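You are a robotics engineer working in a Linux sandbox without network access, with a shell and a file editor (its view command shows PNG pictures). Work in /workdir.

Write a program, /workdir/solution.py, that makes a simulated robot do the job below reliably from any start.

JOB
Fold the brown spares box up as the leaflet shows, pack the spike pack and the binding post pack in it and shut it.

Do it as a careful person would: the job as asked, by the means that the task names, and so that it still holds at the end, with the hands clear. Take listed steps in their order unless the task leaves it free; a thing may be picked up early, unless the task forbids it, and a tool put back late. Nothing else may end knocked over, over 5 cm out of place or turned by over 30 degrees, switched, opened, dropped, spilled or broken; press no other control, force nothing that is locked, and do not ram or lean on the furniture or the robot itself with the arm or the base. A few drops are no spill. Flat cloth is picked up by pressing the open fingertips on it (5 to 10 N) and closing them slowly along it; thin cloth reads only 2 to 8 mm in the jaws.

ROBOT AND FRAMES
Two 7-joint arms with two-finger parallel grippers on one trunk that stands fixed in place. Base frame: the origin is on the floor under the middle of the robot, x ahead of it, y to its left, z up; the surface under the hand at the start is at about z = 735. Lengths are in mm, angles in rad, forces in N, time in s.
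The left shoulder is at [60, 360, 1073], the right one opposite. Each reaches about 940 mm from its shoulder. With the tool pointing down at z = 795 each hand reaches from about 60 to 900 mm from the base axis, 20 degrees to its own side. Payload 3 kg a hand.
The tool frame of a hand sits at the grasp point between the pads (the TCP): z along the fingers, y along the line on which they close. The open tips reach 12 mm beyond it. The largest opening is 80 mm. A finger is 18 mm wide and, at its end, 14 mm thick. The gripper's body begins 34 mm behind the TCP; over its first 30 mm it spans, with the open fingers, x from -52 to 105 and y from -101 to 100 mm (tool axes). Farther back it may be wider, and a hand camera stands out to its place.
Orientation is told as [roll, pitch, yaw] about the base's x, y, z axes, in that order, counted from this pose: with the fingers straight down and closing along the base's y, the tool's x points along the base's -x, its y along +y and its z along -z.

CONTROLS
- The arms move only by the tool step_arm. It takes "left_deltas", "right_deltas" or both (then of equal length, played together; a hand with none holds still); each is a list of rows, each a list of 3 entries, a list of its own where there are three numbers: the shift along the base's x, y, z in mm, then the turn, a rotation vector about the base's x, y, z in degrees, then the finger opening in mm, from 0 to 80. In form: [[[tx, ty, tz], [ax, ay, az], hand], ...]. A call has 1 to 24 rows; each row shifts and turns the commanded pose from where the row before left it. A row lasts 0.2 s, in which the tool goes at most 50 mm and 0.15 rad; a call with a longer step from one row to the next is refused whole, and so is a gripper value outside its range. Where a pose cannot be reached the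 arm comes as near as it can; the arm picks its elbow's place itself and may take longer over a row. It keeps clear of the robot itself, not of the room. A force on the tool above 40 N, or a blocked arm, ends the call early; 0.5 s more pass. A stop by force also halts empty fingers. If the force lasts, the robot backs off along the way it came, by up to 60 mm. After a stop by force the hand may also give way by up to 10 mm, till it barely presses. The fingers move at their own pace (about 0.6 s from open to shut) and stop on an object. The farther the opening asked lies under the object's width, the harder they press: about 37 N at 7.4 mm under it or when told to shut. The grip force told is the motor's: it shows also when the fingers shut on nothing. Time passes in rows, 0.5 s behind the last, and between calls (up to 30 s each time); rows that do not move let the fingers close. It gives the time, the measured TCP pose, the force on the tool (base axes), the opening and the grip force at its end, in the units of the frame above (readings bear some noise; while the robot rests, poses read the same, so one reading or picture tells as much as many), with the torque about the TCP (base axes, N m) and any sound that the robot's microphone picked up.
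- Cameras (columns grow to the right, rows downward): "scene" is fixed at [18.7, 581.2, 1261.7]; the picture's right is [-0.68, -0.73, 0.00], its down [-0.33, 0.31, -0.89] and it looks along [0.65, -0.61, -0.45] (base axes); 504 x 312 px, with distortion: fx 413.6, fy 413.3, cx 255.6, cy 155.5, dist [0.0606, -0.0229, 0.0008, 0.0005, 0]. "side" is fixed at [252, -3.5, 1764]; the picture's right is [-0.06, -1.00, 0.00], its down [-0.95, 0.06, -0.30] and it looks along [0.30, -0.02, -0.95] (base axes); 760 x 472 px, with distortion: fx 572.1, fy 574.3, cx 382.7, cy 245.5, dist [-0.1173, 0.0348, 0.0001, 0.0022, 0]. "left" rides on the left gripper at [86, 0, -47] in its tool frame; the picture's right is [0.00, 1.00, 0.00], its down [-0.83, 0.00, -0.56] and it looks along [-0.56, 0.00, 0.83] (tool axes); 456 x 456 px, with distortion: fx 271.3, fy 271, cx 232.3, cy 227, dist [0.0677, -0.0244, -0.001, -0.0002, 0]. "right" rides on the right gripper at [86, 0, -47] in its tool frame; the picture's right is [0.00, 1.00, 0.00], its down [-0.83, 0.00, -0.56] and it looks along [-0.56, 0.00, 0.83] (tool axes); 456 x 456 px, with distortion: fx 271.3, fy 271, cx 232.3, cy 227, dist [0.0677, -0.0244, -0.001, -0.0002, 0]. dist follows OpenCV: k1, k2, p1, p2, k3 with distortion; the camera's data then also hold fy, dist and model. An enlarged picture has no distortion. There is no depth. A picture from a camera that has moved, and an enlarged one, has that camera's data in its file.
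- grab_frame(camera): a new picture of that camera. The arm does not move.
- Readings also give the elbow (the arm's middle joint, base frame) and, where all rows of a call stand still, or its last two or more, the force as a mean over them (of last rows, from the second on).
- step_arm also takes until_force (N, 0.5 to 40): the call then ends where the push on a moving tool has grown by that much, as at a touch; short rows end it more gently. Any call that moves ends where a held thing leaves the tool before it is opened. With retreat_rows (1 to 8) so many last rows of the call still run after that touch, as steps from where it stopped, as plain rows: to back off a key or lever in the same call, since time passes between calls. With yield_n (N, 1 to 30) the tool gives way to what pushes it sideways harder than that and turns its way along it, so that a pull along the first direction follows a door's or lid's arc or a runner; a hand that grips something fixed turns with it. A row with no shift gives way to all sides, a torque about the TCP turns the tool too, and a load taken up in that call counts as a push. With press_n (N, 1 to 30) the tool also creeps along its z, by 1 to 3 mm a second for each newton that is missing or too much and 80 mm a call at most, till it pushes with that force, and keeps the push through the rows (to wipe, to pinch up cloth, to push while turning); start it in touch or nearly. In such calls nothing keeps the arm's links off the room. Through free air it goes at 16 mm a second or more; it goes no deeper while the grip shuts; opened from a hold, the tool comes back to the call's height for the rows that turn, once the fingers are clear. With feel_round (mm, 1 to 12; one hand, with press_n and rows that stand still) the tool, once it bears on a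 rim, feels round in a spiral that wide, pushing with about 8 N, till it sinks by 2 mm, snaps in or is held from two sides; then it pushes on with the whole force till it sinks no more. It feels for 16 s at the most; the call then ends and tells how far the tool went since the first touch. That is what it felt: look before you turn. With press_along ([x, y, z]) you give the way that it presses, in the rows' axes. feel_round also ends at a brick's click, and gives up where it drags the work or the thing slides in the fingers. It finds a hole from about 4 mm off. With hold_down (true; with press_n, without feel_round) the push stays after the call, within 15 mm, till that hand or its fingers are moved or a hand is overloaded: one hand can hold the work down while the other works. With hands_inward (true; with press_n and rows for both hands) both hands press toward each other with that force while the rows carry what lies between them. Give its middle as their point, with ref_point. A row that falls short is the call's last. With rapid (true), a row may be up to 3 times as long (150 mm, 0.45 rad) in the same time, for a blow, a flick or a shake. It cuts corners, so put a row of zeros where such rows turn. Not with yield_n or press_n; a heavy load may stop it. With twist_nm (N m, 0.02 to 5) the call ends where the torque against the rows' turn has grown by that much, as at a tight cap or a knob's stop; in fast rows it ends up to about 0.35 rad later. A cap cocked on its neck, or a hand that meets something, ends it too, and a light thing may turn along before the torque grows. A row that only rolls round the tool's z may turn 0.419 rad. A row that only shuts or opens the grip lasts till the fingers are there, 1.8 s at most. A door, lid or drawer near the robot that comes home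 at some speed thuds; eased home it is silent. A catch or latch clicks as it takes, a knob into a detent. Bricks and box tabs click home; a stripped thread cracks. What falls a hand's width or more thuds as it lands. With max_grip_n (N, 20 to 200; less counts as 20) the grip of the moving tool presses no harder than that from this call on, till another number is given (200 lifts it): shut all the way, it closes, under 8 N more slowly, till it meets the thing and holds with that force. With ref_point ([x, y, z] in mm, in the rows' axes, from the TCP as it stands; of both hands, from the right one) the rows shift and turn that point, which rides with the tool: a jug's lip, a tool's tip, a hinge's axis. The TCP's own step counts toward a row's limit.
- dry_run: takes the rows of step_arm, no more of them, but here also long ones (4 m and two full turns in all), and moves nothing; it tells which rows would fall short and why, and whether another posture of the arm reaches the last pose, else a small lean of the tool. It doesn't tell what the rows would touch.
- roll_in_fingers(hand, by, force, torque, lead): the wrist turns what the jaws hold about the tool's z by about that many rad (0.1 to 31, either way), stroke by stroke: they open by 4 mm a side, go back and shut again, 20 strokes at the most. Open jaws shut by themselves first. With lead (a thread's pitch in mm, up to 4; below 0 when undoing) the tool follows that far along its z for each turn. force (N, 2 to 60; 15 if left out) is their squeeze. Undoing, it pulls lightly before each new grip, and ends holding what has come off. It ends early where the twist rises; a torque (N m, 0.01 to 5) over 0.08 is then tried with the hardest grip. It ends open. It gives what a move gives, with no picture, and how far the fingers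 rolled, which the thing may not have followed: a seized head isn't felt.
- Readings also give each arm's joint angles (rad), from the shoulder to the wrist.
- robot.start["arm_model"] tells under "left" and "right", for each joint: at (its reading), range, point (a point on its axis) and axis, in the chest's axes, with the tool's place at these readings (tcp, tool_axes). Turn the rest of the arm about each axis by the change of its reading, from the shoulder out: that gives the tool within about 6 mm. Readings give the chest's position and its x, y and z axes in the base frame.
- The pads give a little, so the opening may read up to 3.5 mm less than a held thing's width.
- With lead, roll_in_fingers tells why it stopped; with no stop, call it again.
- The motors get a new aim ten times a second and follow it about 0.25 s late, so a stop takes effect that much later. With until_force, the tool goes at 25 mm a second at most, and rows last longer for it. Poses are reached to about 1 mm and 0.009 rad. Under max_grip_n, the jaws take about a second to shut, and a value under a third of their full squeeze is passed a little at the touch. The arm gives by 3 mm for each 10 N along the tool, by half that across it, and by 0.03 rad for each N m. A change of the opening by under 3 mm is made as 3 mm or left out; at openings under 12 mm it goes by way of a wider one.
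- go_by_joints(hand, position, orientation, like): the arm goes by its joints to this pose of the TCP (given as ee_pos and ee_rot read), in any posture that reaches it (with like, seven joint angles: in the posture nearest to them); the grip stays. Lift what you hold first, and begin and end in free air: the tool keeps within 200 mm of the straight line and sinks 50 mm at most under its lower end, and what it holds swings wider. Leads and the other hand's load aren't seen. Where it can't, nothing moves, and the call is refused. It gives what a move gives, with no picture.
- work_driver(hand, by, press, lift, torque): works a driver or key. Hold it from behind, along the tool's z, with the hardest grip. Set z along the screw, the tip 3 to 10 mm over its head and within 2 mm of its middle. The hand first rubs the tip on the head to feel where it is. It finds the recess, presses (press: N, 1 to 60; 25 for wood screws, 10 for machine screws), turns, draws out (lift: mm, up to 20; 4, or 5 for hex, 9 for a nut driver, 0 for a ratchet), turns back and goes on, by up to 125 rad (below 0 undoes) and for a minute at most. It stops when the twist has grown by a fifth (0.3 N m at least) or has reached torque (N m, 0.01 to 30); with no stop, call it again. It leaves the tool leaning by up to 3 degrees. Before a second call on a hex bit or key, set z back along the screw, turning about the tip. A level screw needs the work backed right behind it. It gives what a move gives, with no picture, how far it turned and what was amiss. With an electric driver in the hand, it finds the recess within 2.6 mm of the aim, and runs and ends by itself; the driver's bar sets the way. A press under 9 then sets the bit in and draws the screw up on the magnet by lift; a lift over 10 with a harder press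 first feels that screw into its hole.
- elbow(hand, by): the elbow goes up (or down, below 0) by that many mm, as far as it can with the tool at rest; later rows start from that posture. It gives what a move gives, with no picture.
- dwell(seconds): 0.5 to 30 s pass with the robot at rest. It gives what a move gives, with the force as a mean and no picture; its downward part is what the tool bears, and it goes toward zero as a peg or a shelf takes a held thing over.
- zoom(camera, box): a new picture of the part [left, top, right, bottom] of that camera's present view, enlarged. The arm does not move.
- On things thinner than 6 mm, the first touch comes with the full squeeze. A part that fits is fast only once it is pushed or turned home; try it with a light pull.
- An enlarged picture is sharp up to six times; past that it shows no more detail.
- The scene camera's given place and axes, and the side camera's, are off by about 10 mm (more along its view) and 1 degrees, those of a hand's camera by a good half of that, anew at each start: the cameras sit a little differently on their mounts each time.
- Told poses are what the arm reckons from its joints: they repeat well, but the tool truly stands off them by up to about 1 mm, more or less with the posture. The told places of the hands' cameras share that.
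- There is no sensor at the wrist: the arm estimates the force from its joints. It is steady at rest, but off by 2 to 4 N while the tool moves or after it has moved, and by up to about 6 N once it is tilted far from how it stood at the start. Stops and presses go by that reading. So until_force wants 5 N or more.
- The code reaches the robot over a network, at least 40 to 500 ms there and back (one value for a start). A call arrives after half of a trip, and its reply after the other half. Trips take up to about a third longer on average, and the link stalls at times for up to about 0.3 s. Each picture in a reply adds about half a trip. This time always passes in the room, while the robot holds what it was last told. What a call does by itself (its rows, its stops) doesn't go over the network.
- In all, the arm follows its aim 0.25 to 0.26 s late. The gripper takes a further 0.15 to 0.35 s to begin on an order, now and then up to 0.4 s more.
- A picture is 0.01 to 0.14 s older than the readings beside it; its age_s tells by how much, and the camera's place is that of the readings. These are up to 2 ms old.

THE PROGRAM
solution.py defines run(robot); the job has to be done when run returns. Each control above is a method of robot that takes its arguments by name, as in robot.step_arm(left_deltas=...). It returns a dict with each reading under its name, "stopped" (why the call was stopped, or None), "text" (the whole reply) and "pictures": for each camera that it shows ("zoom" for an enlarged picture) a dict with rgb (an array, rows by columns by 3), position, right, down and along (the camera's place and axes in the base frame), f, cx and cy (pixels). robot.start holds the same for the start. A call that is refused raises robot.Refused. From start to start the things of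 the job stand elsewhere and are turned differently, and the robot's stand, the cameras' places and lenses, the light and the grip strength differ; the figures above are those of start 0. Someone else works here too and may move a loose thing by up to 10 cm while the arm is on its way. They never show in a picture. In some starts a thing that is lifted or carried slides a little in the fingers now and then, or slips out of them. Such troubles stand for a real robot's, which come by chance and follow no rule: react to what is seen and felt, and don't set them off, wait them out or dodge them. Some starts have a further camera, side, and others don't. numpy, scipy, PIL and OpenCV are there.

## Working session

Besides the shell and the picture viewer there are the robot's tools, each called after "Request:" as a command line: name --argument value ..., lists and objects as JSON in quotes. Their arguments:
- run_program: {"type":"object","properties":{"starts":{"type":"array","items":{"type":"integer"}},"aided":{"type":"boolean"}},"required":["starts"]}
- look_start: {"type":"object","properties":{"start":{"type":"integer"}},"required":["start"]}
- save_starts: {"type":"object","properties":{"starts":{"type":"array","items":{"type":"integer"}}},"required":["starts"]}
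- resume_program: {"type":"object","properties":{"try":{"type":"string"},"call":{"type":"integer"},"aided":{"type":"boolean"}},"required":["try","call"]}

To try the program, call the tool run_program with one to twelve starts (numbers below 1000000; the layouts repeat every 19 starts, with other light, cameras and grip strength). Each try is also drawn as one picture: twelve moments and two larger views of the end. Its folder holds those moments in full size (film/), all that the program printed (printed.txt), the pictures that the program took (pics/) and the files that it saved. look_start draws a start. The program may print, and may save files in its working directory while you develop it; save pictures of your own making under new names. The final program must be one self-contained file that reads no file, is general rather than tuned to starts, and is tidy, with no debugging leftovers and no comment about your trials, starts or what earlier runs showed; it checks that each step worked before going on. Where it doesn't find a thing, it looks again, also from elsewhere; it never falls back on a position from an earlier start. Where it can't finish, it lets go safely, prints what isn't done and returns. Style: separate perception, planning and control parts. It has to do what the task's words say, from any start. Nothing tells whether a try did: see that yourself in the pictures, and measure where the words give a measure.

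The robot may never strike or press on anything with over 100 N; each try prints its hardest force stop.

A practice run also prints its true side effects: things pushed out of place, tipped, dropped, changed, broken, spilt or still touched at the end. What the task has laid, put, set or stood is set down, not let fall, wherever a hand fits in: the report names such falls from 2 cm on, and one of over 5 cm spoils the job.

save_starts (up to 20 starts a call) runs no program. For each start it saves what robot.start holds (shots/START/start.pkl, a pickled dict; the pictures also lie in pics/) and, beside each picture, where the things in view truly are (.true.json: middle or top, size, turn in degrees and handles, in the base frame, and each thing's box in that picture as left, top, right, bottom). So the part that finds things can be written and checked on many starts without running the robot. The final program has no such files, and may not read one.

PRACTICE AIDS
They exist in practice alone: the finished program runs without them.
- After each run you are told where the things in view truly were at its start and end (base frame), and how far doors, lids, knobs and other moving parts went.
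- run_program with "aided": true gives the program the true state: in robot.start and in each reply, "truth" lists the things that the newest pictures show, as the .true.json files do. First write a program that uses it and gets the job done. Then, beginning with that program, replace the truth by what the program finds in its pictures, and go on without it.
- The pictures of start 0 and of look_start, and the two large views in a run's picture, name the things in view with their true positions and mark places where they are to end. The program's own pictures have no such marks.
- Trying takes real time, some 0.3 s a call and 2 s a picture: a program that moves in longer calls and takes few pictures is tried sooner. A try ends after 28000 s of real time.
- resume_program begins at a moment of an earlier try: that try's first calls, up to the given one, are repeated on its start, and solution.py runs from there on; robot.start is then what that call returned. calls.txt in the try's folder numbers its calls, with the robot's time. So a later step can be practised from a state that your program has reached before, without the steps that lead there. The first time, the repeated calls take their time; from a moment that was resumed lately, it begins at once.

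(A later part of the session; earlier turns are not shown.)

```bash
cd /workdir && cat src/d_ctl.py && sed -n 1,330p src/e_job.py
```

```text
# ======================================================================== control

GRIP_LIMIT = 21.0
GIVE = 0.40


class Trouble(Exception):
    """A move was stopped, or a step did not give what it should."""


class Touch(Trouble):
    """A guarded move has met something."""


class Arms:
    """Plays strokes as rows and keeps track of what the arms were told."""

    def __init__(self, robot):
        self.robot = robot
        self.reading = robot.start
        self.aim = {hand: Pose(grip=float(np.clip(round(self.opening(hand)), 0, 80))) for hand in HANDS}
        self.anchor(*HANDS)

    def pose(self, hand):
        axes = Rotation.from_euler('xyz', self.reading[hand + '_ee_rot']).as_matrix() @ DOWN
        return Pose(vec(*self.reading[hand + '_ee_pos']), axes)

    def force(self, hand):
        return vec(*self.reading[hand + '_force'])

    def opening(self, hand):
        return self.reading[hand + '_opening']

    def anchor(self, *hands):
        """Count further moves from the measured pose: right in free air, and after a stop."""
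        for hand in hands:
            self.aim[hand] = self.pose(hand)._replace(grip=self.aim[hand].grip)

    def wait(self, seconds):
        self.reading = self.robot.dwell(seconds=seconds)

    def stages(self, paths, step, turn):
        """Cut the hands' paths, which are walked side by side, into poses one row apart."""
        last = {hand: self.aim[hand] for hand in paths}
        stages = []
        for poses in zip(*paths.values()):
            legs = {}
            for hand, pose in zip(paths, poses):
                start = last[hand]
                last[hand] = Pose(*(old if new is None else new for old, new in zip(start, pose)))
                legs[hand] = (start, last[hand].position - start.position,
                              Rotation.from_matrix(last[hand].axes @ start.axes.T).as_rotvec())
            count = max(max(math.ceil(np.linalg.norm(shift) / step), math.ceil(math.degrees(np.linalg.norm(spin)) / turn))
                        for _, shift, spin in legs.values())
            for share in np.linspace(0, 1, max(count, 1) + 1)[1:]:
                stages.append({hand: Pose(start.position + share * shift, cv2.Rodrigues(share * spin)[0] @ start.axes,
                                          last[hand].grip) for hand, (start, shift, spin) in legs.items()})
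        return stages

    def play(self, stages, guard):
        arguments = {'until_force': guard} if guard else {}
        for stage in stages:
            for hand, pose in stage.items():
                spin = Rotation.from_matrix(pose.axes @ self.aim[hand].axes.T).as_rotvec(degrees=True)
                arguments.setdefault(hand + '_deltas', []).append(
                    [(pose.position - self.aim[hand].position).tolist(), spin.tolist(), float(np.clip(pose.grip, 0, 80))])
                self.aim[hand] = pose
        self.reading = self.robot.step_arm(max_grip_n=GRIP_LIMIT, **arguments)
        return self.reading['stopped']

    def move(self, paths, step=40.0, turn=8.0, guard=None):
        """Walk paths in the base frame. Card that slips off a finger stops a call; the move then goes on."""
        stages = self.stages(paths, step, turn)
        for _ in range(6):
            stopped = None
            while stages and not (stopped := self.play(stages[:24], guard)):
                stages = stages[24:]
            if not stopped:
                return
            idle = {hand: self.aim[hand] for hand in HANDS if hand not in paths}
            self.anchor(*HANDS)
            if 'left the tool' not in stopped:
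                raise (Touch if guard else Trouble)(stopped)
            row = re.search(r'stopped in row (\d+)', self.reading['text'])
            stages = [{**idle, **stage} for stage in stages[min(int(row.group(1)) if row else 1, len(stages)) - 1:]]
            stages[:1] = self.stages({hand: [pose] for hand, pose in stages[0].items()}, step, turn)
        raise Trouble('the move was stopped again and again')

    @staticmethod
    def pushing(hand, pose, force):
        """The aim with which the tool pushes with this force at this pose: it lies deeper by what the arm gives."""
        out = vec(*(pose.position[:2] - SHOULDER[hand]), 0)
        length = np.linalg.norm(out)
        frame = np.column_stack([out / length, np.cross(UP, out / length), UP])
        give = vec((0.39, 0, 0.126), (0, 0.5, 0), (0.126, 0, 0.08 + 0.00068 * length))
        return pose._replace(position=pose.position + frame @ give @ frame.T @ force)

    def follow(self, hand, place, strokes):
        """Play strokes that are planned in the frame of this place."""
        for stroke in strokes:
            poses = [place.carry(pose) for pose in stroke.poses]
            if stroke.push is not None:
                poses = [self.pushing(hand, pose, place.axes @ stroke.push) for pose in poses]
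            self.move({hand: poses + [Pose()] * stroke.rest}, stroke.step, stroke.turn, stroke.guard)
            if stroke.wait:
                self.wait(stroke.wait)
            if stroke.in_air:
                self.anchor(hand)

    def fly(self, place, poses):
        """Both hands, or one, through free air."""
        self.move({hand: [place.carry(pose)] for hand, pose in poses.items()})
        self.anchor(*poses)

    def shift(self, hand, offset, step=3.0):
        self.move({hand: [Pose(self.aim[hand].position + offset), Pose(), Pose()]}, step)

    def rise(self, hand, height):
        """Straight up, till the fingertips are at least this high over the bench."""
        position = self.aim[hand].position
        if position[2] < BENCH_Z + TIP + height:
            self.move({hand: [Pose(vec(*position[:2], BENCH_Z + TIP + height))]}, 25)
            self.anchor(hand)

    def withdraw(self, hand, distance):
        """Back along the fingers."""
        aim = self.aim[hand]
        self.move({hand: [Pose(aim.position - distance * aim.axes[:, 2])]}, 10)
        self.anchor(hand)

    def lift_elbow(self, hand):
        """Put an elbow that has drifted in toward the other arm back up."""
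        out = vec(*(self.aim[hand].position[:2] - SHOULDER[hand]), 0)
        inward = np.cross(UP, out / np.linalg.norm(out)) * (-1 if hand == 'left' else 1)
        if (vec(*self.reading[hand + '_elbow']) - vec(*SHOULDER[hand], 0)) @ inward > 50:
            self.reading = self.robot.elbow(hand=hand, by=150)
            self.anchor(hand)

    def lower(self, hand, height):
        """Straight down, till the hand meets something or the fingertips are this high over the bench."""
        with suppress(Touch):
            self.move({hand: [Pose(vec(*self.aim[hand].position[:2], BENCH_Z + TIP + height))]}, 5, guard=9)

    def open_up(self, hand):
        """Take the push off the hand, then open its fingers clear of what they held."""
        opened = Pose(grip=max(self.aim[hand].grip, self.opening(hand) + 24))
        self.move({hand: [Pose(self.pose(hand).position), Pose(), opened] + [Pose()] * 3}, 5)

    def bear_down(self, hand, place, pose, force):
        """From just above, press on what lies at this pose, and trim the push by feel."""
        unloaded = self.force(hand)[2]
        self.follow(hand, place, [Stroke([pose], 3, push=-force * UP, rest=2)])
        for _ in range(2):
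            missing = force - (self.force(hand)[2] - unloaded)
            if abs(missing) < 2.5:
                return
            self.shift(hand, -UP * np.clip(GIVE * missing, -4, 4))
        if self.force(hand)[2] - unloaded < force / 2:
            raise Trouble('the hand found nothing to press on')

    def solids(self, seen_from):
        for hand in HANDS:
            pose = self.pose(hand)
            for solid in hand_solids(self.opening(hand), hand != seen_from):
                yield solid @ pose.axes.T + pose.position

    def picture(self, hand):
        return self.robot.grab_frame(camera=hand)['pictures'][hand]


# ======================================================================== the job

GOOD_FIT = 0.5
TRIES = 6
FOLDING_TRIES = 12
FRONT = ('front wall', 'wall top', 'inner wall')
BACK = ('floor', 'back wall', 'lid')


def angles(name, low, high, step=4.0):
    return [{name: angle} for angle in np.arange(low, high + 0.1, step)]


class Job:
    """The steps of the job. Each looks before it acts, checks what came of it and tries again if need be."""

    def __init__(self, robot):
        self.arms = Arms(robot)
        self.cameras = {hand: Camera() for hand in HANDS}
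        self.box = BoxEstimate()
        self.bench = None
        self.packs = {}
        self.holding = {}
        self.front_states = FRONT_UNROLLED

    def steps(self):
        return [('find the blank', self.survey),
                ('lay the blank square', self.lay_out),
                ('fold the sides up', self.fold_sides),
                ('fold the ears in', self.fold_ears),
                ('roll the front wall over and lock its tabs', self.lock_front),
                ('fold the back wall up', self.fold_back),
                ('fold the flap and the wings', self.fold_lid_rims),
                ('set the tray on its floor', self.level_tray),
                ('pack the two packs', self.pack_all),
                ('shut the lid', self.shut)]

    def repeat(self, what, is_done, action, check, tries=TRIES):
        """Act and check till it is done. After trouble both hands let go, and the check says how things stand."""
        for _ in range(tries):
            if is_done():
                return
            try:
                action()
                check()
            except Trouble as trouble:
                print(f'{what}: {trouble}')
                self.back_off()
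                check()
        if not is_done():
            raise Trouble(f'{what}: no success in {tries} tries')

    # ---------------------------------------------------------------- looking

    def view(self, hand):
        return View(self.cameras[hand], self.arms.picture(hand), list(self.arms.solids(hand)))

    def look(self, hands, *choices):
        """Update the box from the cameras of these hands, as they stand; each choice lists angles to pick from."""
        views = [self.view(hand) for hand in hands]
        place, folds = self.box.place, dict(self.box.folds)
        for anywhere in (False, True):
            if anywhere:
                self.box.search(views, place.yaw + np.arange(-40, 41, 4))
                self.box.fit(views, (24, 14, 7))
            for _ in range(2 if choices else 1):
                for options in choices:
                    self.box.choose(views, options)
                fit = self.box.fit(views)
            if fit >= GOOD_FIT:
                return views
            self.box.place, self.box.folds = place, dict(folds)
        raise Trouble('the box is not where and how it was expected')

    def look_from(self, poses, *choices):
        """Look from these poses over the box; if it is not made out, look again from higher up."""
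        for hand in poses:
            self.arms.rise(hand, 110)
        self.arms.fly(self.box.place, poses)
        try:
            views = self.look(list(poses), *choices)
        except Trouble:
            self.back_off()
            for hand in HANDS:
                self.arms.rise(hand, 270)
            self.arms.fly(self.box.place, HIGH_LOOKOUT)
            views = self.look(HANDS, *choices)
        self.note_packs(views)

    def overlook(self, *choices):
        """Look from above with each hand that is free."""
        poses = {**LOOKOUT, 'right': BEHIND_LID} if self.lid_angle() > 10 else LOOKOUT
        self.look_from({hand: poses[hand] for hand in HANDS if hand not in self.holding}, *choices)

    def approach(self, hand, pose):
        """Hover at a pose in the box's frame and look again, till the box is found where it was expected."""
        self.let_go(hand)
        self.arms.rise(hand, 90)
        for _ in range(TRIES):
            place = self.box.place
            self.do(hand, [flight(pose)])
            self.arms.lift_elbow(hand)
            self.look([hand])
            if math.dist(place[:2], self.box.place[:2]) < 12 and abs(place.yaw - self.box.place.yaw) < 5:
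                return
        raise Trouble('the box does not stay in its place')

    # ---------------------------------------------------------------- holding

    def do(self, hand, strokes):
        self.arms.follow(hand, self.box.place, strokes)

    def hold(self, hold):
        """Press the card on the bench with the open fingertips."""
        if self.holding.get(hold.hand) == hold:
            return
        self.approach(hold.hand, hold_pose(hold, 100))
        self.check_place()
        self.press(hold)

    def press(self, hold):
        self.do(hold.hand, [flight(hold_pose(hold, 8), step=25)])
        self.holding[hold.hand] = hold
        self.arms.bear_down(hold.hand, self.box.place, hold_pose(hold, 0), hold.force)

    def grip_side(self):
        if self.holding.get('right') == 'side':
            return
        self.approach('right', side_grip_pose(-95, 110, 44))
        self.check_place()
        self.holding['right'] = 'side'
        self.do('right', plan_side_grip())
        if not 1.0 < self.arms.opening('right') < 9:
            raise Trouble('the side is not in the fingers')

    def grip_front(self):
        if self.holding.get('left') == 'front wall':
            return
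        self.approach('left', wall_pinch(110, grip=44))
        self.holding['left'] = 'front wall'
        packed = any(self.floor_at(place) for place in self.packs.values())
        self.do('left', plan_front_grip(32.0 if packed else PINCH_HEIGHT))
        self.check_wall_grip('left')

    def grip_tray(self):
        """The right hand takes the front wall, however far the tray is tipped."""
        self.let_go('right')
        self.arms.rise('right', 150)
        if self.is_standing():
            self.do('right', [flight(tray_pose(90, 260, 44))])
        else:
            self.let_go('left')
            self.do('left', [flight(BEFORE_TRAY)])
            self.do('right', [flight(tray_pose(self.box.folds['floor'], 260, 44))])
            self.approach('right', tray_pose(self.box.folds['floor'], 120, 44))
        self.holding['right'] = 'tray'
        self.do('right', plan_tray_grip(self.box.folds['floor']))
        self.check_wall_grip('right')

    def check_wall_grip(self, hand):
        if not 5 < self.arms.opening(hand) < 13:
            raise Trouble('the front wall is not in the fingers')

    def hold_wall_top(self):
        self.approach('left', wall_top_pose(130, 0))
        self.check_place(2 * ROOM_TO_DRIFT)
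        self.holding['left'] = 'wall top'
        self.do('left', plan_wall_top_hold())

    def let_go(self, *hands):
        for hand in hands:
            held = self.holding.pop(hand, None)
            if held in PACK_SIZE and self.arms.opening(hand) > 15:
                self.arms.lower(hand, 6)
            if held is not None or self.arms.aim[hand].grip < 30:
                self.arms.open_up(hand)
                if held in ('tray', STANDING_HOLD):
                    self.arms.withdraw(hand, 80)
                self.arms.rise(hand, 90)

    def back_off(self):
        """Both hands let go and rise, a free one first."""
        for hand in sorted(HANDS, key=self.holding.__contains__):
            for _ in range(2):
                with suppress(Trouble):
                    self.let_go(hand)
                    self.arms.rise(hand, 110)
        if self.lid_angle() > 10:
            self.arms.rise('right', 270)
            self.arms.fly(self.box.place, {'right': BEHIND_LID})

    # ---------------------------------------------------------------- finding and laying out

    def survey(self):
        for points in SURVEY_POINTS:
            self.cameras = {hand: Camera() for hand in HANDS}
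            self.arms.fly(BASE, {hand: tool(point, DOWN, 80) for hand, point in zip(HANDS, points)})
            views = [self.view(hand) for hand in HANDS]
            self.box.search(views, range(-90, 91, 4))
            if self.box.fit(views, (24, 14, 7, 4)) < 0.15:
                continue
            for poses in CALIBRATION_POSES:
                self.arms.fly(self.box.place, dict(zip(HANDS, poses)))
                views += [self.view(hand) for hand in HANDS]
            for camera in self.cameras.values():
                camera.learn_colours([view for view in views if view.camera is camera], self.box.solids())
            if self.box.fit(views, cameras=list(self.cameras.values())) > 0.72:
                self.bench = Bench(views, self.box.solids())
                self.note_packs(views)
                return
        raise Trouble('the blank was not found')

    def is_locked(self):
        return self.box.folds['front wall'] > 80

    def work_place(self):
        return work_place(self.box.place, self.bench.edge, LID_REACHES if self.is_locked() else TRAY_REACHES)

    def is_in_place(self, slack=6.0):
        place, goal = self.box.place, self.work_place()
        return abs(place.x - goal.x) < slack and abs(place.y - goal.y) < 2 * slack and abs(place.yaw) < slack / 2

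    def check_place(self, slack=ROOM_TO_DRIFT):
        if not self.is_in_place(slack):
            raise Trouble('the box has left its place')

    def pack_to_move(self):
        """A pack, if any, that lies where room is needed or where the hand cannot stand upright, and a place for it."""
        for name in PACK_SIZE:
            if name not in self.packs:
                self.search_pack(name)
        goal = self.work_place()
        needed = room_needed(self.box.place, goal, work_place(goal, self.bench.edge, LID_REACHES))
        for name, place in sorted(self.packs.items(), key=lambda item: -item[1].y):
            if room_left(pack_rim(name, place), needed) < 6 or stretch('left', place) > REACH:
                others = [self.packs[other] for other in PACK_SIZE if other != name]
                spot = parking_place(name, place, needed, self.bench, others, goal.x + 130)
                if math.dist(spot[:2], place[:2]) > 8 or abs(wrap(spot.yaw - place.yaw, 180)) > 15:
                    return name, spot
        return None

    def lay_out(self, slack=6.0):
        """Move the packs out of the way, and slide the blank square to where both hands reach all of it."""
        for _ in range(2 * TRIES):
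            try:
                if errand := self.pack_to_move():
                    name, spot = errand
                    self.put(name, self.pick(name), spot, 38.0)
                elif self.is_in_place(slack):
                    return
                else:
                    self.slide(self.work_place())
            except Trouble as trouble:
                print(f'laying out: {trouble}')
                self.back_off()
            self.overlook()
        self.check_place()

    def slide(self, goal):
        """Drag the blank under the fingertips of both hands; it lags behind them by about a quarter."""
        self.back_off()
        before = self.box.place
        self.look_from(slide_poses(110))
        place = self.box.place
        if math.dist(before[:2], place[:2]) > 12:
            return

        def pressed(frames):
            return {hand: [self.arms.pushing(hand, frame.carry(pose), -9 * UP) for frame in frames]
                    for hand, pose in slide_poses(CARD).items()}

        self.arms.fly(place, slide_poses(30))
        self.arms.fly(place, slide_poses(10))
        self.arms.move(pressed([place]), 3)
        places = [place.toward(goal, share) for share in np.linspace(0, 1.25, 7)[1:]]
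        self.arms.move(pressed(places), 2.2, 2)
        self.box.place = goal
        self.arms.fly(places[-1], slide_poses(60))

    def draw_tray(self, slack=6.0):
        """Draw the tray by its front wall to where the left hand reaches the back wall."""
        for _ in range(TRIES):
            if self.is_in_place(slack):
                return
            self.grip_front()
            self.let_go('right')
            place, goal, aim = self.box.place, self.work_place(), self.arms.aim['left']
            held = Pose(place.from_base(aim.position), place.axes.T @ aim.axes)
            self.arms.move({'left': [goal.carry(held), Pose(), Pose()]}, 6, 1)
            self.box.place = goal
            self.overlook()

    # ---------------------------------------------------------------- the packs

    def floor_at(self, place):
        inside = gap_to((SIDE_X, BACK_Y, FRONT_Y), self.box.place.from_base(place.origin)[None]) < 0
        return CARD if inside else 0.0

    def see_pack(self, view, name):
        found = find_pack(view, name)
        if found and self.floor_at(found.place):
            found = find_pack(view, name, CARD)
        if found and found.place.x > self.bench.edge and stretch('left', found.place) < REACH + 200:
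            return found
        return None

    def note_packs(self, views):
        """A pack that is seen from afar near its known place keeps that place."""
        for name in PACK_SIZE:
            found = [item for view in views if (item := self.see_pack(view, name))]
            if found:
                place = min(found, key=lambda item: item.miss).place
                if name not in self.packs or math.dist(place[:2], self.packs[name][:2]) > 15:
                    self.packs[name] = facing_robot(place)

    def search_pack(self, name):
        self.let_go('left')
        self.arms.rise('left', 200)
        for x, y in SEARCH_POINTS:
            self.arms.fly(BASE, {'left': tool((x, y, 260), DOWN, 80)})
            self.note_packs([self.view('left')])
            if name in self.packs:
                return
        raise Trouble(f'the {name} was not found')

    def close_in(self, name):
        """Bring the left hand down over a pack, looking anew at each height."""
        self.let_go('left')
        heights = [110, 55]
        for _ in range(2 * TRIES):
```

```bash
cd /workdir && sed -n 330,610p src/e_job.py; cat src/z_dev.py; cat build.py
```

```text
        for _ in range(2 * TRIES):
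            if name not in self.packs:
                self.search_pack(name)
            place = self.packs[name]
            self.arms.rise('left', heights[0])
            height = max(heights[0], 75) if self.floor_at(place) else heights[0]
            self.arms.fly(BASE, {'left': pack_pose(place, height, PACK_SIZE[name][1] + 26)})
            found = self.see_pack(self.view('left'), name)
            if found is None:
                del self.packs[name]
            else:
                self.packs[name] = found.place._replace(yaw=place.yaw + wrap(found.place.yaw - place.yaw, 180))
            if found is None or math.dist(found.place[:2], place[:2]) > 12:
                heights = [110, 55]
            elif not (heights := heights[1:]):
                return self.packs[name]
        raise Trouble(f'the {name} was not seen from close by')

    def pick(self, name):
        """Take a pack across its width; tell the hand's pose in the pack's frame."""
        place = self.close_in(name)
        floor = self.floor_at(place)
        grasp = pack_pose(place, floor + grasp_height(place, PACK_SIZE[name][1] + 26))
        self.arms.follow('left', BASE, [flight(pack_pose(place, floor + 36), step=15), Stroke([grasp], 5, guard=14)])
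        self.holding['left'] = name
        self.arms.follow('left', BASE, [gripping(0, rest=5)])
        self.check_grasp(name)
        return Pose(place.from_base(grasp.position) - floor * UP, place.axes.T @ grasp.axes)

    def check_grasp(self, name):
        if abs(self.arms.opening('left') - PACK_SIZE[name][1]) > 7:
            raise Trouble(f'the {name} is not in the fingers')

    def put(self, name, grasp, spot, clearance):
        """Carry the held pack with its underside this high, and set it down."""
        def at(place, height):
            return place.carry(grasp._replace(position=grasp.position + height * UP))

        floor = self.floor_at(spot)
        for stroke in (flight(at(self.packs[name], clearance), step=15), flight(at(spot, clearance), step=25),
                       flight(at(spot, floor + 18), step=15)):
            self.arms.follow('left', BASE, [stroke])
            self.check_grasp(name)
        with suppress(Touch):
            self.arms.follow('left', BASE, [Stroke([at(spot, floor - 1)], 4, guard=9)])
        self.packs[name] = spot
        del self.holding['left']
        self.arms.follow('left', BASE, [gripping(PACK_SIZE[name][1] + 10, rest=3), flight(at(spot, 100), step=25)])

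    def is_packed(self, name):
        return name in self.packs and leaves_room_for_lid(self.box.place.from_base(pack_rim(name, self.packs[name])))

    def stow(self, name):
        self.draw_tray(ROOM_TO_DRIFT)
        self.let_go('left')
        others = [self.box.place.from_base(place.origin) for other, place in self.packs.items()
                  if other != name and self.floor_at(place)]
        spot, place = spot_in_box(others), self.box.place
        self.put(name, self.pick(name), Place(*place.to_base(spot)[:2], place.yaw - 90), 70.0)

    def look_into_box(self, name):
        self.packs.pop(name, None)
        self.look_from({'left': TRAY_LOOKOUT})

    def pack_all(self):
        for name in PACK_SIZE:
            self.repeat(f'packing the {name}', partial(self.is_packed, name), partial(self.stow, name),
                        partial(self.look_into_box, name))

    # ---------------------------------------------------------------- the tray

    def is_folded(self, name, least):
        return self.box.folds[name] > least

    def bend_and_fold(self, name, crease, top):
        """Start a panel if it lies flat, then fold it over; a second time a little farther."""
        self.approach('right', crease.hover(100))
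        if self.box.folds[name] < 8:
            self.do('right', plan_first_bend(crease))
            self.box.expect(name, 0.35 * FIRST_BEND, 8)
            self.do('right', [flight(crease.hover())])
            self.look(['right'])
            if self.box.folds[name] < 6:
                return
        if self.box.folds[name] > 0.45 * top:
            top += 6
        self.do('right', plan_fold(crease, self.box.folds[name], top))
        self.box.expect(name, min(0.57 * top, 95), 5)

    def fold_side(self, sx):
        self.lay_out(ROOM_TO_DRIFT)
        self.hold(INNER_WALL_HOLD)
        self.bend_and_fold(side_name(sx), side_crease(sx), 168)

    def look_at_side(self, sx):
        name, ears = side_name(sx), [ear_name(sx, sy) for sy in (1, -1)]
        self.box.doubt.update(dict.fromkeys([name] + ears, 5))
        self.overlook([{name: a, **dict.fromkeys(ears, -20 if a > 80 else 0)} for a in range(0, 112, 4)],
                      *[angles(ear, -60, 10, 7) for ear in ears])

    def fold_sides(self):
        for sx in (1, -1):
            self.repeat(f'folding the {side_name(sx)}', partial(self.is_folded, side_name(sx), 85),
                        partial(self.fold_side, sx), partial(self.look_at_side, sx), FOLDING_TRIES)

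    def fold_ear(self, sx, sy):
        hand, hold = ('left', EARS_HOLD) if sy > 0 else ('right', INNER_WALL_HOLD)
        self.lay_out(ROOM_TO_DRIFT)
        self.hold(hold)
        self.approach(hand, ear_pose(hand, sx, sy, -18, 32, 64, 110))
        self.do(hand, plan_ear(hand, sx, sy))
        self.box.expect(ear_name(sx, sy), 86, 2)

    def fold_ears(self):
        for sy, sx in itertools.product((-1, 1), (1, -1)):
            name = ear_name(sx, sy)
            self.repeat(f'folding the {name}', partial(self.is_folded, name, 70), partial(self.fold_ear, sx, sy),
                        partial(self.overlook, [{name: angle} for angle in (86, -40, -20, 0, 20)]))
        self.box.trust(0.5)

    def expect_front(self, folds, doubt):
        for name, angle in zip(FRONT, folds):
            self.box.expect(name, angle, doubt)

    def roll_front(self):
        if not self.is_folded('front wall', 30):
            self.lay_out(ROOM_TO_DRIFT)
        self.grip_side()
        self.approach('left', tool((0, 170, 120), DOWN, 66))
        if not self.is_folded('front wall', 30):
            if sum(self.box.folds[name] for name in FRONT) < 12:
                self.do('left', plan_first_bend(INNER_WALL_CREASE))
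            self.do('left', plan_front_wall())
            self.expect_front(FRONT_RAISED, 8)
            self.look(['left'], self.front_options())
        if self.is_folded('front wall', 30):
            self.holding['left'] = 'front wall'
            rolled = self.box.folds['wall top'] + self.box.folds['inner wall'] > 85
            self.do('left', plan_take_over() if rolled else plan_roll_over())
            self.front_states = FRONT_ROLLED
            self.do('left', plan_fold_down())
            self.drive_tabs_home()

    def drive_tabs_home(self):
        self.do('left', [gripping(0, rest=4)])
        for _ in range(2 * TRIES):
            if self.arms.opening('left') < 12.5:
                break
            self.do('left', plan_tab_nudge(self.arms.opening('left')))
        else:
            raise Trouble('the inner wall did not close up to the front wall')
        self.do('left', plan_tab_push())
        self.arms.open_up('left')
        self.do('left', [flight(wall_pinch(75, grip=None), step=25), flight(seating_pose(WALL_HEIGHT + 8))])
        self.arms.bear_down('left', self.box.place, seating_pose(WALL_HEIGHT), 24)
        self.let_go('left')
        self.expect_front(FRONT_LOCKED, 2)

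    def front_options(self):
        return [dict(zip(FRONT, state)) for state in self.front_states]

    def look_at_front(self):
        self.overlook(self.front_options())

    def lock_front(self):
        self.repeat('locking the front wall', self.is_locked, self.roll_front, self.look_at_front, FOLDING_TRIES)
        self.expect_front(FRONT_LOCKED, 0)
        for sx in (1, -1):
            for name, angle in ((side_name(sx), 90), (ear_name(sx, 1), 90), (ear_name(sx, -1), 87)):
                self.box.expect(name, angle, 0)
        self.let_go('right')

    # ---------------------------------------------------------------- the lid

    def lid_angle(self):
        return self.box.folds['back wall'] + self.box.folds['lid']

    def expect_back(self, folds, doubts):
        for name, angle, doubt in zip(BACK, folds, doubts):
            self.box.expect(name, angle, doubt)

    def look_at_back(self, states):
        self.let_go('left')
        self.arms.rise('right', 270)
        self.arms.fly(self.box.place, {'right': BEHIND_LID})
        self.box.doubt.update(dict.fromkeys(BACK, 5.0))
        self.look_from({'left': LID_LOOKOUT}, [dict(zip(BACK, state)) for state in states])
        if self.box.folds['floor'] < 7:
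            self.box.expect('floor', 0, 0)

    def is_standing(self):
        return self.holding.get('left') == STANDING_HOLD

    def tip_tray(self, goal):
        """Turn the tray by its front wall, in the place where the lid is worked on."""
        self.box.place = self.work_place()
        self.do('right', plan_tipping(self.box.folds['floor'], goal))
        self.check_wall_grip('right')

    def stand_tray(self):
        """Fold the back wall up by tipping the tray onto it: the lid stays on the bench, which backs its creases."""
        self.grip_tray()
        self.tip_tray(90)
        self.expect_back((90, 90, 0), (1, 1, 0))
        self.do('left', [flight(hold_pose(STANDING_HOLD, 70))])
        self.press(STANDING_HOLD)
        self.let_go('right')

    def look_at_rim(self, name):
        """Look at a wing or the flap; if the tray has been let go, at how that has come to rest."""
        if self.is_standing():
            self.box.doubt[name] = 5
            self.look_from({'right': FLAP_CREASE.hover(130) if name == 'flap' else WING_LOOKOUT}, angles(name, 0, 120))
        else:
            self.look_at_back(TRAY_STATES)

    def fold_back(self):
        self.repeat('folding the back wall up', self.is_standing, self.stand_tray, partial(self.look_at_rim, 'flap'))

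    def fold_rim(self, name, crease, top):
        if self.is_standing():
            self.check_place(1.5 * ROOM_TO_DRIFT)
            self.bend_and_fold(name, crease, top)
        else:
            self.stand_tray()

    def fold_lid_rims(self):
        """The flap is left to spring out, so that it will bear on the inner wall and keep the lid shut."""
        for name, crease, top, least in (('flap', FLAP_CREASE, 100, 46), (wing_name(-1), wing_crease(-1), 168, 86),
                                         (wing_name(1), wing_crease(1), 168, 86)):
            self.repeat(f'folding the {name}', partial(self.is_folded, name, least),
                        partial(self.fold_rim, name, crease, top), partial(self.look_at_rim, name), FOLDING_TRIES)
        self.box.trust(0.5)

    def set_tray_down(self):
        self.grip_tray()
        self.let_go('left')
        self.do('left', [flight(BEFORE_TRAY)])
        self.tip_tray(0)
        self.expect_back((0, 55, 0), (0, 5, 5))
        self.let_go('right')

    def level_tray(self):
        self.repeat('setting the tray down', lambda: self.box.folds['floor'] == 0, self.set_tray_down,
                    partial(self.look_at_back, TRAY_STATES))

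    def close_lid(self):
        self.draw_tray(1.5 * ROOM_TO_DRIFT)
        self.hold_wall_top()
        self.do('right', plan_lid_raise() + plan_lid_takeover())
        del self.holding['left']
        self.do('left', [flight(wall_top_pose(85)), flight(flap_push(150, 170, 15))])
        self.expect_back((0, 90, max(38, self.box.folds['lid'])), (0, 3, 3))
        self.look(['left'])
        self.do('right', plan_lid_lowering())
        self.expect_back((0, 89, 68), (0, 3, 3))
        self.look(['left'])
        for hand, strokes in plan_tucking():
            self.do(hand, strokes)

    def shut(self):
        self.repeat('shutting the lid', lambda: self.lid_angle() > 176, self.close_lid,
                    partial(self.look_at_back, LID_STATES))


def run(robot):
    job = Job(robot)
    steps = job.steps()
    for number, (_, step) in enumerate(steps):
        try:
            step()
        except (Trouble, robot.Refused) as trouble:
            print(f'Stopped: {trouble}. Not done: ' + '; '.join(name for name, _ in steps[number:]))
            break
    else:
        print('The box is folded up, packed and shut.')
    with suppress(Trouble, robot.Refused):
        job.back_off()


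# ======================================================================== DEV HARNESS
import pickle, base64, time, traceback
SH={'left side':'far side','right side':'near side','left front ear':'far front ear','right front ear':'near front ear','left back ear':'far back ear','right back ear':'near back ear','front wall':'front wall','wall top':'wall top','inner wall':'inner wall','back wall':'back wall','lid':'lid','lid flap':'flap','left lid wing':'far wing','right lid wing':'near wing'}
AB={'far side':'FS','near side':'NS','far front ear':'FF','near front ear':'NF','far back ear':'FB','near back ear':'NB','front wall':'FW','wall top':'WT','inner wall':'IW','back wall':'BW','lid':'LID','flap':'FL','far wing':'FWG','near wing':'NWG'}
PIV={'far side':(91.5,0),'near side':(-91.5,0),'front wall':(0,86.7),'back wall':(0,-86),'lid':(0,-137),'flap':(0,-300),'wall top':(0,138),'inner wall':(0,145),'far wing':(87,-220),'near wing':(-87,-220)}
_print=print
LOG=open('log.txt','w'); JL=open('joints.txt','w'); TX=open('texts.txt','w')
def print(*a): _print(*a); log('PRINT',*a)
def log(*a): _print(*a,file=LOG); LOG.flush()
class Spy:
    def __init__(s,r,n0): s.r=r; s.Refused=r.Refused; s.n=n0; s.T={}; s.fresh=set(); s.start=r.start; s.job=None; s.clock=0; s.tilt={}; s.note(r.start)
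    def note(s,r):
        s.fresh=set(); s.clock=r.get('clock',s.clock)
        for t in r.get('truth') or []:
            k=t['name'].replace('brown spares box ',''); k=SH.get(k,k); s.T[k]=t; s.fresh.add(k)
    def true_place(s):
        T=s.T
        if 'brown spares box' not in T: return None
        tipped=T['brown spares box']['centre'][2]>742
        a,w=([],[]) if tipped else ([(0,0.3)],[T['brown spares box']['centre'][:2]])
        for k,p in PIV.items():
            if k in s.fresh and T[k]['pivot'][2]<(750 if tipped else 738.5) and (not tipped or p[1]<0): a.append(p); w.append(T[k]['pivot'][:2])
        if tipped and len(a)<3: return getattr(s,'last_place',None) if 'last_place' in s.__dict__ else None
        a=np.array(a,float); w=np.array(w,float); da=a-a.mean(0); dw=w-w.mean(0); y0=T['brown spares box']['yaw']-180
        H=np.array([np.sum(da*dw),np.sum(da[:,0]*dw[:,1]-da[:,1]*dw[:,0])])+(0 if tipped else 1e4)*vec(cos(y0),sin(y0))
        yaw=math.degrees(math.atan2(H[1],H[0]))
        s.last_place=Place(*(w.mean(0)-rot('z',yaw)[:2,:2]@a.mean(0)),yaw); return s.last_place
    def ang(s): return ' '.join(f"{AB[k]}{'=' if k in s.fresh else '~'}{s.T[k]['now']:.0f}" for k in AB if k in s.T and abs(s.T[k]['now'])>1.5)
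    def __getattr__(s,name):
        f=getattr(s.r,name)
        def g(**k):
            r=f(**k); s.n+=1; s.note(r)
            if name in('step_arm','dwell','elbow','go_by_joints'):
                p=s.true_place() or s.job.box.place or BASE; out=f'[{s.n}] {r["clock"]:.0f}s'
                for h in HANDS:
                    if h+'_deltas' in k or name!='step_arm':
                        R=Rotation.from_euler('xyz',r[h+'_ee_rot']).as_matrix()@DOWN
                        q=p.from_base(vec(*r[h+'_ee_pos'])+R[:,2]*12); F=p.axes.T@vec(*r[h+'_force'])
                        out+=' %s(%.0f,%.0f,%.1f) F%.0f,%.0f,%.0f w%.0f g%.0f'%(h[0].upper(),*q,*F,r[h+'_opening'],r[h+'_grasp_force'])
                        s.tilt[h]=(math.degrees(math.asin(R[2,1])),float(vec(*r[h+'_torque'])@R[:,0]))
                log('   ',out,'|',s.ang(),'| box %.0f %.0f %.1f'%p,*(['z%.0f'%zb,'hz%.1f'%(s.T.get('back wall',{}).get('pivot',[0,0,736])[2]-736.5)] if (zb:=s.T.get('brown spares box',{}).get('centre',[0,0,0])[2]-736)>1.5 else []))
                for ln in r['text'].split('\n'):
                    if re.search('stopped|heard|out of reach|short|clear of|near as|other arm|limit of|joint limit',ln) and 'stops so far' not in ln: log('    !!',ln[:200])
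                JL.write(f"{s.n} "+' '.join(h[0]+str(r[h+'_elbow'])+str(r[h+'_joint angles']) for h in HANDS)+'\n'); JL.flush()
                TX.write(f"==== {s.n}\n"+r['text']+'\n'); TX.flush()
            return r
        return g
class DevJob(Job):
    def __init__(s,r): super().__init__(r); s.spy=r; r.job=s; s.meta=[]
    def view(s,hand):
        v=super().view(hand); v.n=s.spy.n
        s.meta.append(dict(n=s.spy.n,hand=hand,solids=np.array(list(s.arms.solids(hand))),mount=s.cameras[hand].mount.copy(),cast=s.cameras[hand].cast,card_tone=s.cameras[hand].card_tone,place=s.box.place and tuple(s.box.place),folds=dict(s.box.folds),doubt=dict(s.box.doubt),true=s.spy.true_place() and tuple(s.spy.true_place()),tf={k:s.spy.T[k]['now'] for k in AB if k in s.spy.T},packs={k:(*s.spy.T[k]['centre'],s.spy.T[k]['yaw']) for k in PACK_SIZE if k in s.spy.T}))
        return v
    def report(s,tag):
        t=s.spy.true_place(); p=s.box.place
        e='err %.1f %.1f %.1f'%(p.x-t.x,p.y-t.y,p.yaw-t.yaw) if t and p else ''
        fo=' '.join(f"{AB[k]}{s.box.folds[k]:.0f}"+(f"/{s.spy.T[k]['now']:.0f}" if k in s.spy.T else '') for k in AB if s.box.doubt[k]>0)+(' TILT%.0f'%s.box.folds['floor'] if s.box.folds['floor'] else '')
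        log(f'  [{s.spy.n}] {tag} at %.0f %.0f %.1f'%(p or BASE),e,'q',' '.join('%.2f'%q for q in QS),fo); QS.clear()
    def look(s,hands,*c):
        try: return super().look(hands,*c)
        finally: s.report('LOOK '+''.join(h[0] for h in hands))
    def see_pack(s,v,name):
        f=super().see_pack(v,name); t=s.spy.T.get(name)
        if f: log('    pack',v.n,name[:5],np.round(f[0]),'miss %.1f'%f[1],t and (t['centre'],wrap(t['yaw'],180)))
        return f
QS=[]
_fit=BoxEstimate.fit
def fit(self,*a,**k):
    q=_fit(self,*a,**k); QS.append(q); return q
BoxEstimate.fit=fit
def get_state(j): return dict(cams={h:(c.mount,c.cast,c.card_tone) for h,c in j.cameras.items()},place=j.box.place and tuple(j.box.place),folds=j.box.folds,doubt=j.box.doubt,bench=j.bench and (j.bench.edge,np.minimum(j.bench.distance,250).astype(np.uint8)),packs={k:tuple(v) for k,v in j.packs.items()},holding={h:(v if isinstance(v,str) else tuple(v)) for h,v in j.holding.items()},aim={h:tuple(v) for h,v in j.arms.aim.items()},T=j.spy.T,fs=j.front_states)
def set_state(j,d):
    for h,(m,c,*t) in d['cams'].items(): j.cameras[h].mount,j.cameras[h].cast,j.cameras[h].card_tone=m,c,(t or [.56])[0]
    j.front_states=d.get('fs',j.front_states)
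    j.box.place=Place(*d['place']); j.box.folds={'floor':0.0,**d['folds']}; j.box.doubt={'floor':0.0,**d['doubt']}
    j.bench=Bench.__new__(Bench); j.bench.edge,j.bench.distance=d['bench'][0],d['bench'][1].astype(float)
    j.packs={k:Place(*v) for k,v in d['packs'].items()}; j.holding={h:(v if isinstance(v,str) else Hold(*v)) for h,v in d['holding'].items()}
    j.arms.aim={h:Pose(*v) for h,v in d['aim'].items()}; j.spy.T={**d['T'],**j.spy.T}
def run(robot):
    import zlib
    first,n0=(RESUME[0],RESUME[1]) if RESUME else (0,0)
    spy=Spy(robot,n0)
    if 'left_ee_pos' not in spy.start: spy.start=robot.dwell(seconds=.5); spy.n+=1
    job=DevJob(spy)
    if RESUME: set_state(job,pickle.loads(zlib.decompress(base64.b64decode(RESUME[2]))))
    steps=job.steps()
    try:
        for i,(name,step) in enumerate(steps):
            if i<first: continue
            if i>LAST: break
            if i: pickle.dump((i,spy.n,get_state(job)),open(f'state{i}.pkl','wb'))
            log(f'==== {i} {name} call {spy.n}'); step(); job.report('end of step')
            if i==0: log('  edge',job.bench.edge,'mounts',[c.mount.round(1) for c in job.cameras.values()],'tray',job.work_place())
        else: print('DONE',spy.clock); job.back_off()
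    except (Trouble,robot.Refused) as e:
        print(f'FAILED in {i} {name}: {e}'[:200]); job.back_off()
    except Exception:
        print(traceback.format_exc()[-700:])
    finally: pickle.dump(job.meta,open('meta.pkl','wb'))
"""python3 build.py final | dev [last] | resume RUN STEP [last]"""
import sys,pickle,zlib,base64,glob
parts=['a_model','b_see','c_plan','d_ctl','e_job']
s=''.join(open(f'/workdir/src/{p}.py').read().rstrip('\n')+'\n\n\n' for p in parts).rstrip('\n')+'\n'
open('/workdir/core.py','w').write(s)
mode=sys.argv[1]
if mode!='final':
    res=None; a=sys.argv[2:]
    if mode=='resume':
        d=glob.glob(f'/workdir/runs/{a[0]}*')[0]; i,n,st=pickle.load(open(f'{d}/state{a[1]}.pkl','rb')); a=a[2:]
        res=(i,n,base64.b64encode(zlib.compress(pickle.dumps(st))).decode()); print('try',d.split('/')[-1],'call',n)
    s+=open('/workdir/src/z_dev.py').read()+f'\nLAST={int(a[0]) if a else 99}\nRESUME={res!r}\n'
    import os
    if os.path.exists('/workdir/src/zz_extra.py'): s+=open('/workdir/src/zz_extra.py').read()
open('/workdir/solution.py','w').write(s); compile(s,'solution.py','exec')
```

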